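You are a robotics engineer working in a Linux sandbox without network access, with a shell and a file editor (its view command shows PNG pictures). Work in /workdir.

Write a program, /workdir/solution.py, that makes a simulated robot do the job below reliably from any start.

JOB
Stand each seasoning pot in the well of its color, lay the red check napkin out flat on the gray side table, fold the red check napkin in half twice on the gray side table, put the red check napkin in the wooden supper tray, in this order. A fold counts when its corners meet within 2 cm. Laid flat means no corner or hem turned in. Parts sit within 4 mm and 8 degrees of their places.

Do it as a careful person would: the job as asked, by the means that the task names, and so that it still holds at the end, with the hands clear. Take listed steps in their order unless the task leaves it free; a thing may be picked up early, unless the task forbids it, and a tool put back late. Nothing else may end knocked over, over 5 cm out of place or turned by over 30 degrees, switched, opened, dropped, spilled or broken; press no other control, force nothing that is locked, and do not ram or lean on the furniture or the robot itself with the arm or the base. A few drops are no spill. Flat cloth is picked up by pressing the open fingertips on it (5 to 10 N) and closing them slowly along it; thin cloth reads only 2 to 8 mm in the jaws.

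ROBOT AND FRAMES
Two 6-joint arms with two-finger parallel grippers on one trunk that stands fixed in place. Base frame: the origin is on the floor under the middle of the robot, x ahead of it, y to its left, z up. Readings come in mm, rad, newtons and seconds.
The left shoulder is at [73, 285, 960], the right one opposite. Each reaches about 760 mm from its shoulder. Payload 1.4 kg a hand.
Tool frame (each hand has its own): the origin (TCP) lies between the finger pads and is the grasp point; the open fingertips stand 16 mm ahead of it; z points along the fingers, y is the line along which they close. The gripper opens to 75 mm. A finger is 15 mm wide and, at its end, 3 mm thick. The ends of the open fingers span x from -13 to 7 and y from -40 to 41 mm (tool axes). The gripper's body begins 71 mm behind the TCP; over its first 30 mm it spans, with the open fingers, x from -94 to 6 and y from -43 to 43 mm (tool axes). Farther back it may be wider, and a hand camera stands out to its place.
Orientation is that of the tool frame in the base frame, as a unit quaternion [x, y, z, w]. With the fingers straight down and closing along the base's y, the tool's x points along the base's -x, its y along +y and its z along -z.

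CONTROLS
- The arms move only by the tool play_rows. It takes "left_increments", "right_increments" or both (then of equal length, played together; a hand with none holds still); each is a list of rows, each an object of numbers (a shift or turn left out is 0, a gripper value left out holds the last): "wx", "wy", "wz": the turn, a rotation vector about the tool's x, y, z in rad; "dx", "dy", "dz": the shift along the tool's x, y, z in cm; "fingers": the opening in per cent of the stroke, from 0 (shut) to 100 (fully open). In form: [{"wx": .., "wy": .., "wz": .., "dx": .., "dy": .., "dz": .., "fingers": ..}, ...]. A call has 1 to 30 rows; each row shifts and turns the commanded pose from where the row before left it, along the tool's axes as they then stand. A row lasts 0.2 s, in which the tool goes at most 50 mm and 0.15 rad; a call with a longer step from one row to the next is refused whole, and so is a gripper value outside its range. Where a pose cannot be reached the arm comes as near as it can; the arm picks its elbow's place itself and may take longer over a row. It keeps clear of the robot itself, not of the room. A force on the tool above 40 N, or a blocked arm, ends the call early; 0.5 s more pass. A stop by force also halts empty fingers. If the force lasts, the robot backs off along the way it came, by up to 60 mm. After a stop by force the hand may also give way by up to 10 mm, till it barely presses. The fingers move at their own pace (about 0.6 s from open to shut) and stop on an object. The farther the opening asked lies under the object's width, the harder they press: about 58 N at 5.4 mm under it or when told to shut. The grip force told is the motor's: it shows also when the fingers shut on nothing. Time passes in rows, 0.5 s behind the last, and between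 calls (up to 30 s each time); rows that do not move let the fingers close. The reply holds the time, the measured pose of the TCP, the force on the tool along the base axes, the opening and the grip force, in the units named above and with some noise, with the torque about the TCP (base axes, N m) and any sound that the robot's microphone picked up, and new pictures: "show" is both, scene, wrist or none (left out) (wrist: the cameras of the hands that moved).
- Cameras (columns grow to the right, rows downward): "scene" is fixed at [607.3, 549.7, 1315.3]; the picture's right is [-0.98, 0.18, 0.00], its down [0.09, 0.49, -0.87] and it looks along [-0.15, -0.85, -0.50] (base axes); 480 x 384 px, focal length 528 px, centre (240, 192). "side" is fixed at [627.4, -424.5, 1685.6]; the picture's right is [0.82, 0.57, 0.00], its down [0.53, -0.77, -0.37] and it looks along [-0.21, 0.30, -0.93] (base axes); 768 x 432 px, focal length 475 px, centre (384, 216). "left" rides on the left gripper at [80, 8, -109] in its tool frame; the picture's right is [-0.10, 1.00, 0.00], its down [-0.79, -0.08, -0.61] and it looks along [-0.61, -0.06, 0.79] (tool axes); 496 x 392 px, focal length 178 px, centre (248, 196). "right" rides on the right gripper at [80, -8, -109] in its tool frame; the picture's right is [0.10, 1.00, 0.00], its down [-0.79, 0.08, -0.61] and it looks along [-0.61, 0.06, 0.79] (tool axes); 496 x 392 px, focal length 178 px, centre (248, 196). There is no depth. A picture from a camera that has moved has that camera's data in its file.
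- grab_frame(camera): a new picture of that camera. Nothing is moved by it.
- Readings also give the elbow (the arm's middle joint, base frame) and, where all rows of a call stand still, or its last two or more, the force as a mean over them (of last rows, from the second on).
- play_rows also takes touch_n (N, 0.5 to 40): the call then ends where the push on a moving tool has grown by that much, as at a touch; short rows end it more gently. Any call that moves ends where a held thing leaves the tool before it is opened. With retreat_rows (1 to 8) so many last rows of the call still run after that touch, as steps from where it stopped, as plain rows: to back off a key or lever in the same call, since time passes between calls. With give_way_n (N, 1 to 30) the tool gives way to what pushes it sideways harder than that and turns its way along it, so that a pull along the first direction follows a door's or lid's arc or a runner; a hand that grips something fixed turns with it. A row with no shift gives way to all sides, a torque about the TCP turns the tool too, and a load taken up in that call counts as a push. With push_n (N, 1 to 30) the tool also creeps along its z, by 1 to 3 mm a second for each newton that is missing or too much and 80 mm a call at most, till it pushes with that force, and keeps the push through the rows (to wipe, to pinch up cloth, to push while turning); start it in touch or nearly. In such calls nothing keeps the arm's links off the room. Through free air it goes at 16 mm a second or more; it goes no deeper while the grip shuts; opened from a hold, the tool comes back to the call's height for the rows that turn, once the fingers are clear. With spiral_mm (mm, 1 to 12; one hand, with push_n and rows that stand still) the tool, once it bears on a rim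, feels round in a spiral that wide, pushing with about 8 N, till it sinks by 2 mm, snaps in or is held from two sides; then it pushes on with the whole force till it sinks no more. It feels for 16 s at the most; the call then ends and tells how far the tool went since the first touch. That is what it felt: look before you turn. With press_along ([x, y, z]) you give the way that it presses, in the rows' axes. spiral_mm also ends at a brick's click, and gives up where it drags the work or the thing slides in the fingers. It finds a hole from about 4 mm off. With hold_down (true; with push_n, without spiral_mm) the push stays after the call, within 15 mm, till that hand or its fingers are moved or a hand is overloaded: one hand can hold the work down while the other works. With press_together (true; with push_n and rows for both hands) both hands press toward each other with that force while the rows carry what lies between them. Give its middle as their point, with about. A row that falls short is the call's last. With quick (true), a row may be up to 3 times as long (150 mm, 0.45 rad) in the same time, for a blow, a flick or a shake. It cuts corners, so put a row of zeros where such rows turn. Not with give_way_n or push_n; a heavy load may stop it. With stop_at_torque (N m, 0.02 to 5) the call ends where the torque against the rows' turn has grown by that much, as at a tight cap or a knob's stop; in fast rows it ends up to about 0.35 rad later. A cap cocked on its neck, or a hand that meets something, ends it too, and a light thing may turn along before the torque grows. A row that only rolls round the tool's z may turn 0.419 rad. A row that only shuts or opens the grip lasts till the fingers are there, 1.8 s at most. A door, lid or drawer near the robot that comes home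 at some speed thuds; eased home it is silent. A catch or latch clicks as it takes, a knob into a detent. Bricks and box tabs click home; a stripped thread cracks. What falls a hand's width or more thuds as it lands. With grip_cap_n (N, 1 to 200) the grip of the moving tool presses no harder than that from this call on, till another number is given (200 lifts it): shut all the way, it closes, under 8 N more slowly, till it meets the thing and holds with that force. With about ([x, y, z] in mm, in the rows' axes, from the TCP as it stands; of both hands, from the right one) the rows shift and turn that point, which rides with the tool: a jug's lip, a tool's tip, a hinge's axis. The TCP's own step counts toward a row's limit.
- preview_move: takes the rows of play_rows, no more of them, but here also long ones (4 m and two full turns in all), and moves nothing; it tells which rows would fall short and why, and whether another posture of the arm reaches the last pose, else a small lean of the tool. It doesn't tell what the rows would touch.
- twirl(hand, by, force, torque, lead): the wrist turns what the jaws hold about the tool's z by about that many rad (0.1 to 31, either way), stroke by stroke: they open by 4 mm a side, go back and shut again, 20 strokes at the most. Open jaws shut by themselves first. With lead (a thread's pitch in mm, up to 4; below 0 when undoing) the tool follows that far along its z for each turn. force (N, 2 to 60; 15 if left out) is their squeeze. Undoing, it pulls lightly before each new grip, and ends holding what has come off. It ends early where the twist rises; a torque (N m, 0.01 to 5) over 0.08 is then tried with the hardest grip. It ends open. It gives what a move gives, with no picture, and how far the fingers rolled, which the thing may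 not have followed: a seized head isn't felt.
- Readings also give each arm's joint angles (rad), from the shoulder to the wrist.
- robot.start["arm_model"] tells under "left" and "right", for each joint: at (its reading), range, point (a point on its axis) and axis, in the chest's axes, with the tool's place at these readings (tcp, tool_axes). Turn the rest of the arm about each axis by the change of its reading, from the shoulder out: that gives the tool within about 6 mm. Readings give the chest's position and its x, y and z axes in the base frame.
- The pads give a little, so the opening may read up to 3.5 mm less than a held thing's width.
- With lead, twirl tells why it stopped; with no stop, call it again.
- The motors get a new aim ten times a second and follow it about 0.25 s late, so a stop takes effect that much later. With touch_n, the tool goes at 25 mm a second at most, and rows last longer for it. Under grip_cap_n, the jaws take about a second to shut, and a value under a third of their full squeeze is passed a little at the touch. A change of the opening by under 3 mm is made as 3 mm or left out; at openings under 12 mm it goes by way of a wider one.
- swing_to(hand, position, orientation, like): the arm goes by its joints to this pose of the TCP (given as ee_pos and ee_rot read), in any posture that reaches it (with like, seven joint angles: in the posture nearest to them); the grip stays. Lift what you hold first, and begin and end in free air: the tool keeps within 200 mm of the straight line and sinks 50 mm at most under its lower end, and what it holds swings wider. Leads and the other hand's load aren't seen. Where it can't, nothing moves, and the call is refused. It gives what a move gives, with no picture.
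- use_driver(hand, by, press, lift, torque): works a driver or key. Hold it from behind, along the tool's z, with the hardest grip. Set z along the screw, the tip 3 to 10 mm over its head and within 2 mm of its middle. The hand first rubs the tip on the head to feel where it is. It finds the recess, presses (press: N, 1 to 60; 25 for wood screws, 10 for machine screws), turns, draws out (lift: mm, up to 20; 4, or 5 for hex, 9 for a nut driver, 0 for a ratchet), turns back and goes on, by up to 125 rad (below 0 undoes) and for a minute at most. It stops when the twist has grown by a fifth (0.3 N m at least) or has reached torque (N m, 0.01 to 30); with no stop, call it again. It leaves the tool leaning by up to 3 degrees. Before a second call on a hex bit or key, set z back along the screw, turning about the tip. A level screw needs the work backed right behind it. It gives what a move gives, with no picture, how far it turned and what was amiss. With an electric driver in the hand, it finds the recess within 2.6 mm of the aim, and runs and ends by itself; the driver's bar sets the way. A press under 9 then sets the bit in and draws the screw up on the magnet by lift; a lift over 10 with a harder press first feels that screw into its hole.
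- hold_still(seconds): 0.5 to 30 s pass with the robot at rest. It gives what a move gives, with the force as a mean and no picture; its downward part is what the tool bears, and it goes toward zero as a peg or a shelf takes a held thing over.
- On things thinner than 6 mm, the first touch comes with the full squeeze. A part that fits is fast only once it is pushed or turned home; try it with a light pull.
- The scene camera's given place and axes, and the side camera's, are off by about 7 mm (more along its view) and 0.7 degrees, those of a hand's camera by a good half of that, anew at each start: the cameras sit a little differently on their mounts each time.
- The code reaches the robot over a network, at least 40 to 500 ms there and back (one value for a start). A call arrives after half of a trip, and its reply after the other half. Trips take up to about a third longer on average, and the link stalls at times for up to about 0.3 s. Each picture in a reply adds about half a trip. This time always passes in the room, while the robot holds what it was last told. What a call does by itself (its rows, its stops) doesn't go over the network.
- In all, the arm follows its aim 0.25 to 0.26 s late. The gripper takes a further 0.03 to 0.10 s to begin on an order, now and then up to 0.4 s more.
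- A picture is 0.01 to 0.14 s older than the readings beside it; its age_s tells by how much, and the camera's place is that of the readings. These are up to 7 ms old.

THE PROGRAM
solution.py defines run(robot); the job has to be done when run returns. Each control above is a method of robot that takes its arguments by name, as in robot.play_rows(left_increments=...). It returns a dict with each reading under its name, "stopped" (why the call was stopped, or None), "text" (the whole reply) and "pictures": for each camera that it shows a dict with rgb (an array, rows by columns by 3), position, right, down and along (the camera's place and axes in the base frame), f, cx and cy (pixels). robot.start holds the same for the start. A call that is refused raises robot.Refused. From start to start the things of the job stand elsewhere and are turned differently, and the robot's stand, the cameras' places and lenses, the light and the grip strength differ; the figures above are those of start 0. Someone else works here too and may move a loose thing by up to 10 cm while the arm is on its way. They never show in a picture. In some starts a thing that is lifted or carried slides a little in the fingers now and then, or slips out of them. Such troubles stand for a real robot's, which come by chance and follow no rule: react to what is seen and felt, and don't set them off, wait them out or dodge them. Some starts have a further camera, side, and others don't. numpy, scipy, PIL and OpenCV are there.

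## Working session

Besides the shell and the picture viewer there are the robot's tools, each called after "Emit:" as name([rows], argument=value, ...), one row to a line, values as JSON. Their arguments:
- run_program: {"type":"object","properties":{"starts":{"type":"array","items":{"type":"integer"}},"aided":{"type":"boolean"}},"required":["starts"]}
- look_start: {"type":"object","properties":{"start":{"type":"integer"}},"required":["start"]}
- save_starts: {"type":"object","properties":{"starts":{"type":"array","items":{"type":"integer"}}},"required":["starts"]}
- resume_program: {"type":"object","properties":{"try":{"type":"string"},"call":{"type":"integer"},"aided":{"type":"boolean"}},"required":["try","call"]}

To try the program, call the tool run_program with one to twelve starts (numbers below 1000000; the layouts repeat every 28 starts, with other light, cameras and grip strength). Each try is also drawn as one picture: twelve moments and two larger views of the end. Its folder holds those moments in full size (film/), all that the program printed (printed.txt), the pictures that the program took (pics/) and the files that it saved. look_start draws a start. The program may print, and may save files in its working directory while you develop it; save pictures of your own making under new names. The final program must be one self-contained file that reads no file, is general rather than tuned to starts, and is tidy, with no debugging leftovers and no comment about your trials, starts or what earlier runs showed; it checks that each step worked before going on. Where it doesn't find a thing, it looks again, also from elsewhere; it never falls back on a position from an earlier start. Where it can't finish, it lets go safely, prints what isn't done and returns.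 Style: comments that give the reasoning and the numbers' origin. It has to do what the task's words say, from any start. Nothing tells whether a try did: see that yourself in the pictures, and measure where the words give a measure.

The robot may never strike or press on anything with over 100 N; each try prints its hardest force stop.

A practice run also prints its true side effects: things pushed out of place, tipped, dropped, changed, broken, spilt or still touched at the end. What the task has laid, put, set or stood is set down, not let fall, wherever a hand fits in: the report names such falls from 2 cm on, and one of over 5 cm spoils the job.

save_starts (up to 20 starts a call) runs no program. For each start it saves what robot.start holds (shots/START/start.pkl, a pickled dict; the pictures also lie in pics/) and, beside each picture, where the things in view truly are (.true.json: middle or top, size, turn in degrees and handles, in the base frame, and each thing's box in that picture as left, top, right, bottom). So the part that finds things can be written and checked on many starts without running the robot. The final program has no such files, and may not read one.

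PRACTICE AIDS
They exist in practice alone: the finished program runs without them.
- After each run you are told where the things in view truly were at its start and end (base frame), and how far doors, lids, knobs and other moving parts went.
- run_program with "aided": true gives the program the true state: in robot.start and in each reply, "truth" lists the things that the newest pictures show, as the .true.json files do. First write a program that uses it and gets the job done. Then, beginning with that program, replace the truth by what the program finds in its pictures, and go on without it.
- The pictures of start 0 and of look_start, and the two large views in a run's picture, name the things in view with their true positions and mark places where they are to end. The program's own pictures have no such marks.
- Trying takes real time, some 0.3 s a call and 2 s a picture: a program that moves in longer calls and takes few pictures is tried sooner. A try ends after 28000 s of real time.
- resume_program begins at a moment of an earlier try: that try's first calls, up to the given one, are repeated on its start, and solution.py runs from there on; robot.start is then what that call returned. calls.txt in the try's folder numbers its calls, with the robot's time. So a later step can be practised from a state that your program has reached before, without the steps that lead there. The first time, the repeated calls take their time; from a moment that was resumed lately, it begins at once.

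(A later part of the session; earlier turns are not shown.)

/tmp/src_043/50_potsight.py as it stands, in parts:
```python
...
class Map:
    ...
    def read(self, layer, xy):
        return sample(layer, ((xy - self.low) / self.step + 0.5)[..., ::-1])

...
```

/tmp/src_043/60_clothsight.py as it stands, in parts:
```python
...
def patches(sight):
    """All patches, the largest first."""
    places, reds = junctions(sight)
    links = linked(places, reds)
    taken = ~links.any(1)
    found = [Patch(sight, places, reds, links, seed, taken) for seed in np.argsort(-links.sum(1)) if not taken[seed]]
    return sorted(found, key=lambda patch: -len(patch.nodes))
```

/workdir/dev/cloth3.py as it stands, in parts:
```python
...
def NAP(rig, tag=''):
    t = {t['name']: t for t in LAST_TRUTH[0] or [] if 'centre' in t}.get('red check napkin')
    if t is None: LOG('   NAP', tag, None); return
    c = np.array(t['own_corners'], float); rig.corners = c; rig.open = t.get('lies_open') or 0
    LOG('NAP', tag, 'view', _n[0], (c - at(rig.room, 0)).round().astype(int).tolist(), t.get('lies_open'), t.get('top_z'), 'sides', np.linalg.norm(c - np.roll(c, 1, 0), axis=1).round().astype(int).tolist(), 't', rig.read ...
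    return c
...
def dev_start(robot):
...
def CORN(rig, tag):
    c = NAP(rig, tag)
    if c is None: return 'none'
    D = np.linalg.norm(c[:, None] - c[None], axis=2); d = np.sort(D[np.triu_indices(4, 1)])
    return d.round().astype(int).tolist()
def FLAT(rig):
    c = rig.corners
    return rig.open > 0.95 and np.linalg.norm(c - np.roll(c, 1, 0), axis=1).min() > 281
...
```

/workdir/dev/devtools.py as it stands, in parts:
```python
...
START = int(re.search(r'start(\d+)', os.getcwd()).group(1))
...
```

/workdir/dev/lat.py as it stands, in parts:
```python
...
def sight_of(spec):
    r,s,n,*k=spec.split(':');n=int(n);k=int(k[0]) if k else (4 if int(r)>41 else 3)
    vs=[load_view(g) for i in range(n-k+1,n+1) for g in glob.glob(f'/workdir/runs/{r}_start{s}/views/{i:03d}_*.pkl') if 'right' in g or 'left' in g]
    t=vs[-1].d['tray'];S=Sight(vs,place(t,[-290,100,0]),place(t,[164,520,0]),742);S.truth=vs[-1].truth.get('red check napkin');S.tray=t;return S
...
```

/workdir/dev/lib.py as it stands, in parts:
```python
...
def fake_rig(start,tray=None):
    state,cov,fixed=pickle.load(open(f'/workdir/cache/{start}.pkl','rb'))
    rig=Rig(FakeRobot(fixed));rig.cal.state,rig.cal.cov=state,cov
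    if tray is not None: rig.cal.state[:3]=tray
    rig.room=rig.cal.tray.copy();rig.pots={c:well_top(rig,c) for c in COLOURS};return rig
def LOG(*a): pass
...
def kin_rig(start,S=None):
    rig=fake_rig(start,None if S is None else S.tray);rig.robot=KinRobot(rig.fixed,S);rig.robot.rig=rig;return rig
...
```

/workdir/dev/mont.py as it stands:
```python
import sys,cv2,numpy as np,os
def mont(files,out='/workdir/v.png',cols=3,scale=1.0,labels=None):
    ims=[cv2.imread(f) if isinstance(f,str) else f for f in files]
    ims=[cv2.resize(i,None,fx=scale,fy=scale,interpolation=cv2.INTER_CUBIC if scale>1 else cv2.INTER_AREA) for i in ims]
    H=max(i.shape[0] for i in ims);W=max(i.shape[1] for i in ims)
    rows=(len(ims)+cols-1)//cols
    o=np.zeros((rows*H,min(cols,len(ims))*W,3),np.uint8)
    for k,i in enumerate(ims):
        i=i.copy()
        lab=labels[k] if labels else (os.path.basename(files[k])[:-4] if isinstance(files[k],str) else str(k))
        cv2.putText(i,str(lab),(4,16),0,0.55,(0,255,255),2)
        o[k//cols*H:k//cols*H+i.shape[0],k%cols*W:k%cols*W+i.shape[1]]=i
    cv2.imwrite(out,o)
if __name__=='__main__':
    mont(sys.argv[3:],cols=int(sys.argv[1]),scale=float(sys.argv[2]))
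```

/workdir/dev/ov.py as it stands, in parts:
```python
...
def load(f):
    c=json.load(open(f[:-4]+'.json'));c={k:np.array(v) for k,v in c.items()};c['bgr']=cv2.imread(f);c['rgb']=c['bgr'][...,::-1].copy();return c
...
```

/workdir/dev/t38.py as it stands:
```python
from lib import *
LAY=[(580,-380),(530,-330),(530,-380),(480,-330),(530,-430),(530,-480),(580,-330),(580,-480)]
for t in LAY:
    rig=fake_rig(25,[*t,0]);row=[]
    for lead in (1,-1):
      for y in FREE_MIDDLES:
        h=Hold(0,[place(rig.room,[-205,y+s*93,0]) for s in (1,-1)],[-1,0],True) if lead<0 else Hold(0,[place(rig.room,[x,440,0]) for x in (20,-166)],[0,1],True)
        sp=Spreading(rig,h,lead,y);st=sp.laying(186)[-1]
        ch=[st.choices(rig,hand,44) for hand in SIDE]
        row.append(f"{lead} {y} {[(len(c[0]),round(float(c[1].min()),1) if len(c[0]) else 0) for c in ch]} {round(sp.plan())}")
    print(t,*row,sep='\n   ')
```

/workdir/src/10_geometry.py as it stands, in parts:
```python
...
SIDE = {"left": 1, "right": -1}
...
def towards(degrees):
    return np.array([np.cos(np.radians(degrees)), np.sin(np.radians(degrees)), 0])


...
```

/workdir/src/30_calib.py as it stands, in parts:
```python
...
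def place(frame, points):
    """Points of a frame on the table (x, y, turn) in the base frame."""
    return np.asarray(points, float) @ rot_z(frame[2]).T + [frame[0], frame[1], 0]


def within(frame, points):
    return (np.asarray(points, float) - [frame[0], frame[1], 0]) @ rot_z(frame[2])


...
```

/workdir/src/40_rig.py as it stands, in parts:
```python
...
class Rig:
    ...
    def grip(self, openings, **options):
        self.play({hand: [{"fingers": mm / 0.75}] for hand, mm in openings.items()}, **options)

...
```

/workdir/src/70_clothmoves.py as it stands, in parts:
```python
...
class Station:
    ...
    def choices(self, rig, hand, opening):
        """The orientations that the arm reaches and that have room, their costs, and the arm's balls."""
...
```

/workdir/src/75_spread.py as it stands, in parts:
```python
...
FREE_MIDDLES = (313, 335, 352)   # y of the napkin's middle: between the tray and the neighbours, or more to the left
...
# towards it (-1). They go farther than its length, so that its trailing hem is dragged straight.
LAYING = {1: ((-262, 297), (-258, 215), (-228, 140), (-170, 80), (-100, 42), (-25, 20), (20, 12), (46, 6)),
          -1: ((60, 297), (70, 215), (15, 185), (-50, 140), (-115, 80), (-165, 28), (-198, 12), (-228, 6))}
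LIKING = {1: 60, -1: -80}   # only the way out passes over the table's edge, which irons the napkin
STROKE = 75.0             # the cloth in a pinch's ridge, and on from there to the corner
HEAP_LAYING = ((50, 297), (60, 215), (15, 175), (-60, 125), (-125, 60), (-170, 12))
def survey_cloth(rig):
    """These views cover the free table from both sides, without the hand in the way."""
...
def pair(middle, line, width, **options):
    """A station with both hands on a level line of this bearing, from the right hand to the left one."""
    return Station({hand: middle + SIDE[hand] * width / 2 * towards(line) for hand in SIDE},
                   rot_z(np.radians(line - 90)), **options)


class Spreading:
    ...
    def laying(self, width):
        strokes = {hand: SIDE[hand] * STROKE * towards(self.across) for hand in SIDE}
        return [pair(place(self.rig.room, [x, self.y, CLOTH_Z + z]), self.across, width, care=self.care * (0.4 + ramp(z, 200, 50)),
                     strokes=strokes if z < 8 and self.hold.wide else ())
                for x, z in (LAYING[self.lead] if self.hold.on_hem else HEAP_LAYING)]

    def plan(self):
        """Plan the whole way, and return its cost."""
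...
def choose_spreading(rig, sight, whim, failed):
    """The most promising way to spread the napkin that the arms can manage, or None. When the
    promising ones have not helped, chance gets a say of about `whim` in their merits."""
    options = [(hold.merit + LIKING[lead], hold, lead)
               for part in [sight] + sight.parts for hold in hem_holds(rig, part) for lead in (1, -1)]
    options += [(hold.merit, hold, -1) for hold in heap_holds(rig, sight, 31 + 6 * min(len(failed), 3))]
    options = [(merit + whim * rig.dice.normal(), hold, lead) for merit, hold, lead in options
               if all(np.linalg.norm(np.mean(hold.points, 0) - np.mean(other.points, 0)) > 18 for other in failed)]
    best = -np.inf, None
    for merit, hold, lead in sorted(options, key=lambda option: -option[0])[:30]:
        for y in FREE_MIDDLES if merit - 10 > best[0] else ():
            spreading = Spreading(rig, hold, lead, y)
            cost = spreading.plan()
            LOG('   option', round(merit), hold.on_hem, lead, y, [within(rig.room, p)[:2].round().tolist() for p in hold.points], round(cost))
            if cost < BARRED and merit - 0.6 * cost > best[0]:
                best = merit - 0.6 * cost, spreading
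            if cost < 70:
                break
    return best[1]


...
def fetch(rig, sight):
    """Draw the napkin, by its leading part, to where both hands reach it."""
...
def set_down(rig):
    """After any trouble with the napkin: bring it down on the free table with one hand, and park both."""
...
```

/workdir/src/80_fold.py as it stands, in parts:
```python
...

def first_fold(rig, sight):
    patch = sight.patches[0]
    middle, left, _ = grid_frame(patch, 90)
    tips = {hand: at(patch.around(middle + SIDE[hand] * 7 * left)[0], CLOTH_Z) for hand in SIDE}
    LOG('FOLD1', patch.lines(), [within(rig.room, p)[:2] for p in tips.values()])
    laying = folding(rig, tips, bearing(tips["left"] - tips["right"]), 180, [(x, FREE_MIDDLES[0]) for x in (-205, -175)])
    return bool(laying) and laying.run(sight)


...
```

```bash
cd /workdir/dev; cat > t39.py <<'E'
from lib import *
LAY=[(580,-380),(530,-330),(530,-430),(530,-480),(580,-330),(580,-480)]
for t in LAY:
    rig=fake_rig(25,[*t,0]);print(t)
    for y in (300,313):
      for S in (62,75):
        row=[]
        for x in (-45,-25,-5,15,30,46):
            st=pair(place(rig.room,[x,y,749]),90,186,care=1.4,strokes={h:SIDE[h]*S*towards(90) for h in SIDE})
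            ch=[st.choices(rig,hand,44) for hand in SIDE]
            row.append('/'.join(f"{float(c[1].min()):4.1f}" if len(c[0]) else '  - ' for c in ch))
        print('  ',y,S,*row,sep='   ')
E
python3 t39.py; cd ..; python3 - <<'E'
import json,glob
th={}
for f in glob.glob('/workdir/shots/0/pics/*.true.json'):
    for t in json.load(open(f))['things']: th[t['name']]=t
for n,t in th.items():
    c=t.get('centre') or t.get('top'); print(n,[round(c[0]-580),round(c[1]+380),c[2]],t.get('size'),t.get('turn_deg',t.get('yaw')))
E
```

```text
(580, -380)
     300   62    0.1/ 2.3    0.3/ 2.4    0.9/ 2.4    1.9/ 2.6    1.9/ 2.6    2.8/ 2.6
     300   75    0.1/16.3    0.4/16.3    1.4/16.5    2.1/16.5    2.1/16.5    5.4/16.5
     313   62    0.1/ 0.0    0.4/ 0.1    1.4/ 0.1    2.1/ 0.3    2.1/ 0.3    4.1/ 0.6
     313   75    1.0/ 2.3    2.2/ 2.4    2.4/ 2.4    3.2/ 2.6    6.5/ 2.6    7.5/ 2.9
(530, -330)
     300   62    0.0/ 2.3    0.0/ 2.3    0.0/ 2.3    0.1/ 2.4    0.1/ 2.4    1.4/ 2.5
     300   75    0.1/16.3    0.4/16.3    1.4/16.3    1.7/16.5    1.7/16.5    2.0/16.5
     313   62    0.1/ 0.0    0.4/ 0.0    1.4/ 0.0    1.7/ 0.1    1.7/ 0.1    2.0/ 0.3
     313   75    1.0/ 2.3    2.1/ 2.3    2.4/ 2.3    3.2/ 2.4    5.6/ 2.4    7.5/ 2.6
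(530, -430)
     300   62    0.1/ 2.3    0.3/ 2.3    0.9/ 2.3    1.4/ 2.3    1.9/ 2.3    2.1/ 2.4
     300   75    0.1/16.3    0.4/16.3    1.4/16.3    2.1/16.5    2.1/16.5    4.3/16.5
     313   62    0.1/ 0.0    0.4/ 0.0    1.4/ 0.0    2.0/ 0.0    2.1/ 0.0    4.0/ 0.1
     313   75    1.0/ 2.3    2.2/ 2.3    2.4/ 2.3    3.2/ 2.3    6.5/ 2.3    7.5/ 2.4
(530, -480)
     300   62    0.3/ 2.3    0.6/ 2.3    0.9/ 2.3    2.3/ 2.3    2.5/ 2.3    4.5/ 2.4
     300   75    0.3/16.3    0.6/16.3    2.3/16.3    2.5/16.3    3.8/16.5    7.6/16.5
     313   62    0.3/ 0.0    0.6/ 0.0    1.9/ 0.0    2.5/ 0.0    3.8/ 0.0    6.2/ 0.1
     313   75    1.2/ 2.3    2.4/ 2.3    2.8/ 2.3    4.4/ 2.3    6.5/ 2.3   18.2/ 2.4
(580, -330)
     300   62    0.1/ 2.3    0.1/ 2.4    0.9/ 2.4    1.4/ 2.6    1.4/ 2.6    1.9/ 3.1
     300   75    0.1/16.3    0.4/16.5    1.4/16.5    2.0/16.5    2.1/16.5    4.0/16.5
     313   62    0.1/ 0.1    0.4/ 0.1    1.4/ 0.3    2.0/ 0.3    2.1/ 0.8    4.0/ 0.8
     313   75    1.0/ 2.4    2.1/ 2.4    2.4/ 2.6    3.2/ 2.6    5.6/ 3.1    7.5/ 3.1
(580, -480)
     300   62    0.7/ 2.3    0.9/ 2.3    1.3/ 2.4    3.9/ 2.4    5.3/ 2.6    9.2/ 2.6
     300   75    0.7/16.3    0.9/16.5    2.7/16.5    4.8/16.5    7.5/16.5     - /16.5
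     313   62    0.6/ 0.0    0.9/ 0.0    2.3/ 0.1    4.8/ 0.1    6.7/ 0.3     - / 0.3
     313   75    1.6/ 2.3    2.6/ 2.3    4.6/ 2.4    7.4/ 2.4     - / 2.6     - / 2.6
white seasoning pot [-180, 28, 768.0] [34.0, 34.0, 57.0] -81.0
black seasoning pot [-149, 174, 768.0] [34.0, 34.0, 57.0] -16.0
red seasoning pot [-220, -77, 768.0] [34.0, 34.0, 57.0] -40.0
green seasoning pot [-120, 258, 768.0] [34.0, 34.0, 57.0] 116.0
red check napkin [-16, 337, 760.0] None None
gray side table [-45, 445, 740.0] [1200.0, 410.0] -90.0
wooden supper tray [0, 0, 752.0] [228.0, 288.0, 24.0] -90.0
piston ring [-110, 550, 744.0] [50.0, 50.0, 8.0] -90.0
hand wheel [-183, 665, 747.0] [56.0, 56.0, 14.0] -90.0
roll of ground lamb [-20, 547, 777.0] [46.0, 46.0, 62.0] -90.0
piston [-105, 635, 757.0] [50.0, 50.0, 34.0] -90.0
small ceramic coaster [-20, 547, 743.0] [68.0, 68.0, 6.0] 0.0
stuffer barrel [-20, 629, 782.0] [58.0, 58.0, 85.0] -90.0
stuffing nozzle [-180, 762, 750.0] [28.0, 56.0, 28.0] 0.0
```

```bash
cd /workdir; python3 - <<'E'
s=open('src/75_spread.py').read()
s=s.replace("STROKE = 75.0             # the cloth in a pinch's ridge, and on from there to the corner","STROKE = 62.0             # the cloth in a pinch's ridge, and on from there towards the corner")
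s=s.replace("(-100, 42), (-25, 20), (20, 12), (46, 6))","(-100, 42), (-35, 20), (10, 12), (34, 6))")
open('src/75_spread.py','w').write(s)
s=open('src/80_fold.py').read()
s=s.replace('''def first_fold(rig, sight):''','''def first_fold(rig, sight, lead=180):''')
s=s.replace("SIDE[hand] * 7 * left","SIDE[hand] * 8 * left")
s=s.replace('''180, [(x, FREE_MIDDLES[0]) for x in (-205, -175)])
    return bool(laying) and laying.run(sight)''','''lead, [(x, FREE_MIDDLES[0]) for x in ((-205, -175) if lead else (-80,))])
    return bool(laying) and laying.run(sight, pinch)''')
open('src/80_fold.py','w').write(s)
E
cat > dev/e34.py <<'E'
def spread_until(rig, hist, ops=6):
    failed, whim, last = [], 0, 0
    for op in range(ops + 1):
        sight = survey_cloth(rig); found = sight.patches; NAP(rig, f'op{op}'); hist.append(rig.open)
        LOG('   patches', [len(p.nodes) for p in found], found and [len(h) for h in found[0].hems])
        if FLAT(rig) or op == ops: return sight
        n = len(found[0].nodes) if found else 0
        whim = 0 if n > last + 10 or op == 0 else whim + 25; last = max(last, n)
        try:
            sp = choose_spreading(rig, sight, whim, failed)
            if not sp: hist.append('fetch'); fetch(rig, sight); failed = []; continue
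            hist.append(('wide' if sp.hold.wide else 'hem' if sp.hold.on_hem else 'heap') + '%+d' % sp.lead)
            LOG('OP', hist[-1], sp.y, [within(rig.room, p)[:2].round().tolist() for p in sp.hold.points])
            if sp.run(sight): failed = []
            else: failed.append(sp.hold); hist.append('miss')
        except Trouble as e:
            LOG('TROUBLE', e); hist.append('(' + str(e)[:40] + ')'); set_down(rig)
def run(robot):
    rig = dev_start(robot); hist = []
    try:
        sight = spread_until(rig, hist)
        if rig.open > 0.92:
            hist.append(first_fold(rig, sight, 180 * (START % 2))); sight = survey_cloth(rig); hist.append(CORN(rig, 'fold1')[:2])
    except Trouble as e: LOG('TROUBLE', e); hist.append(str(e))
    print(*hist)
E
sed -i 's/^   *LOG(.   option.*$//' src/75_spread.py; python3 - <<'E'
import re
s=open('/workdir/src/75_spread.py').read()
s=s.replace("cost = spreading.plan()\n\n","cost = spreading.plan()\n")
open('/workdir/src/75_spread.py','w').write(s)
E
cd dev; cat > t31.py <<'E'
from lat import *
import lib,time
lib.LOG=lambda *a: print(*a) if 'costs' in a[0] or 'lay' in a[0] else 0
S=sight_of('042:25:49');rig=kin_rig(25,S);t=time.time()
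print(first_fold(rig,S),first_fold(rig,S,0),rig.robot.n,time.time()-t)
S2=survey_cloth(rig);print(len(S2.patches[0].nodes));sp=choose_spreading(rig,S2,0,[]);print(sp.hold.wide,sp.lead,sp.run(S2),rig.robot.n,time.time()-t)
rig.grip({'left':0,'right':0});set_down(rig);print(fetch(rig,S2))
E
python3 t31.py; python3 t38.py | grep -v -e "-1 3" -e 335 -e 352; cd ..; python3 dev/build.py dev/devtools.py dev/cloth3.py dev/e34.py; grep -n "_calls" dev/*.py | head -3; head -5 runs/045_start14/calls.txt
```

```text
   costs [29, 35]
   lay 29 turn 3 lead 180 [-205.  313.]
(580, -380)
   1 313 [(12, 2.1), (105, 0.3)] 39
(530, -330)
   1 313 [(32, 1.7), (131, 0.1)] 28
(530, -380)
   1 313 [(25, 2.0), (163, 0.1)] 27
(480, -330)
   1 313 [(45, 1.7), (173, 0.0)] 32
(530, -430)
   1 313 [(15, 2.1), (169, 0.1)] 30
(530, -480)
   1 313 [(6, 3.8), (162, 0.0)] 30
(580, -330)
   1 313 [(21, 2.1), (93, 0.8)] 10000
(580, -480)
   1 313 [(1, 6.7), (105, 0.3)] 43
dev/cloth3.py:8:    LOG('NAP', tag, 'view', _n[0], (c - at(rig.room, 0)).round().astype(int).tolist(), t.get('lies_open'), t.get('top_z'), 'sides', np.linalg.norm(c - np.roll(c, 1, 0), axis=1).round().astype(int).tolist(), 't', rig.reading['t'], 'real', round(time.time() - T0), 'call', _calls[0])
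dev/cloth3.py:12:_calls = [0]
1 2.9 s play_rows
2 4.7 s play_rows
3 4.9 s grab_frame
4 7.1 s play_rows
5 7.3 s grab_frameTraceback (most recent call last):
  File "/workdir/dev/t31.py", line 5, in <module>
    print(first_fold(rig,S),first_fold(rig,S,0),rig.robot.n,time.time()-t)
          ~~~~~~~~~~^^^^^^^
  File "/workdir/src/80_fold.py", line 73, in first_fold
    return bool(laying) and laying.run(sight, pinch)
                            ~~~~~~~~~~^^^^^^^^^^^^^^
  File "/workdir/src/80_fold.py", line 33, in run
    tips = take(rig, self.way[:len(hands)], RIDGE_OPENING, sight, grab)
  File "/workdir/src/70_clothmoves.py", line 226, in take
    if not (rig.allows({hand: [tip_pose(points[hand], turns[hand])]}) and grab(rig, hand, points[hand], turns[hand])):
                                                                          ~~~~^^^^^^^^^^^^^^^^^^^^^^^^^^^^^^^^^^^^^^
  File "/workdir/src/70_clothmoves.py", line 185, in pinch
    touch(rig, hand, point + again * inward, R, PINCH_OPENING + 6 * again, 6 + 3 * again)
    ~~~~~^^^^^^^^^^^^^^^^^^^^^^^^^^^^^^^^^^^^^^^^^^^^^^^^^^^^^^^^^^^^^^^^^^^^^^^^^^^^^^^^
  File "/workdir/src/70_clothmoves.py", line 172, in touch
    LOG('   pressed', hand, within(rig.room, point)[:2], ANGLES(R), tip(rig, hand) - point, 'tilts', np.array(tilts), rig.reading[hand + '_moment'])
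                                                                                                                      ~~~~~~~~~~~^^^^^^^^^^^^^^^^^^
KeyError: 'left_moment'
```

```bash
cd /workdir && ls && ls src dev && wc -l src/*.py && cat dev/build.py
```

```text
cache
dev
m_scene0.png
m_scene1.png
m_side0.png
m_side1.png
pics
runs
shots
solution.py
src
start0
summ.py
summ2.py
v.png
v1.png
v2.png
v3.png
dev:
base0.py
build.py
calfit.pkl
calfit.py
calmodel.py
caps.pkl
caps.py
caps2.pkl
cloth0.py
cloth1.py
cloth2.py
cloth3.py
cu.py
devtools.py
e1.py
e10.py
e11.py
e12.py
e13.py
e14.py
e15.py
e16.py
e17.py
e18.py
e19.py
e2.py
e20.py
e21.py
e22.py
e23.py
e24.py
e25.py
e26.py
e27.py
e28.py
e29.py
e3.py
e30.py
e31.py
e32.py
e33.py
e34.py
e4.py
e5.py
e6.py
e7.py
e8.py
e9.py
hang.py
heaps.py
kin.py
kin0.py
lat.py
lib.py
mont.py
obs.pkl
ov.py
pots0.py
pv.py
seq.py
show.sh
specs
src_backup_040
states.py
surveys.pkl
t.py
t10.py
t11.py
t12.py
t13.py
t14.py
t15.py
t16.py
t17.py
t18.py
t19.py
t2.py
t20.py
t21.py
t22.py
t23.py
t24.py
t25.py
t26.py
t27.out
t27.py
t28.py
t29.py
t3.py
t30.py
t31.py
t32.py
t33.py
t34.py
t35.py
t36.py
t37.py
t38.py
t39.py
t4.py
t5.py
t6.py
t7.py
t8.py
t9.py
vis0.py

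src:
10_geometry.py
20_view.py
30_calib.py
40_rig.py
50_potsight.py
55_pots.py
60_clothsight.py
70_clothmoves.py
75_spread.py
80_fold.py
  196 src/10_geometry.py
  101 src/20_view.py
  232 src/30_calib.py
  240 src/40_rig.py
  167 src/50_potsight.py
  182 src/55_pots.py
  160 src/60_clothsight.py
  251 src/70_clothmoves.py
  239 src/75_spread.py
   97 src/80_fold.py
 1865 total
import glob,sys
files=sorted(glob.glob('/workdir/src/[0-8]*.py'))+(sys.argv[1:] or ['/workdir/src/90_run.py'])
open('/workdir/solution.py','w').write(''.join(open(f).read() for f in files))
```

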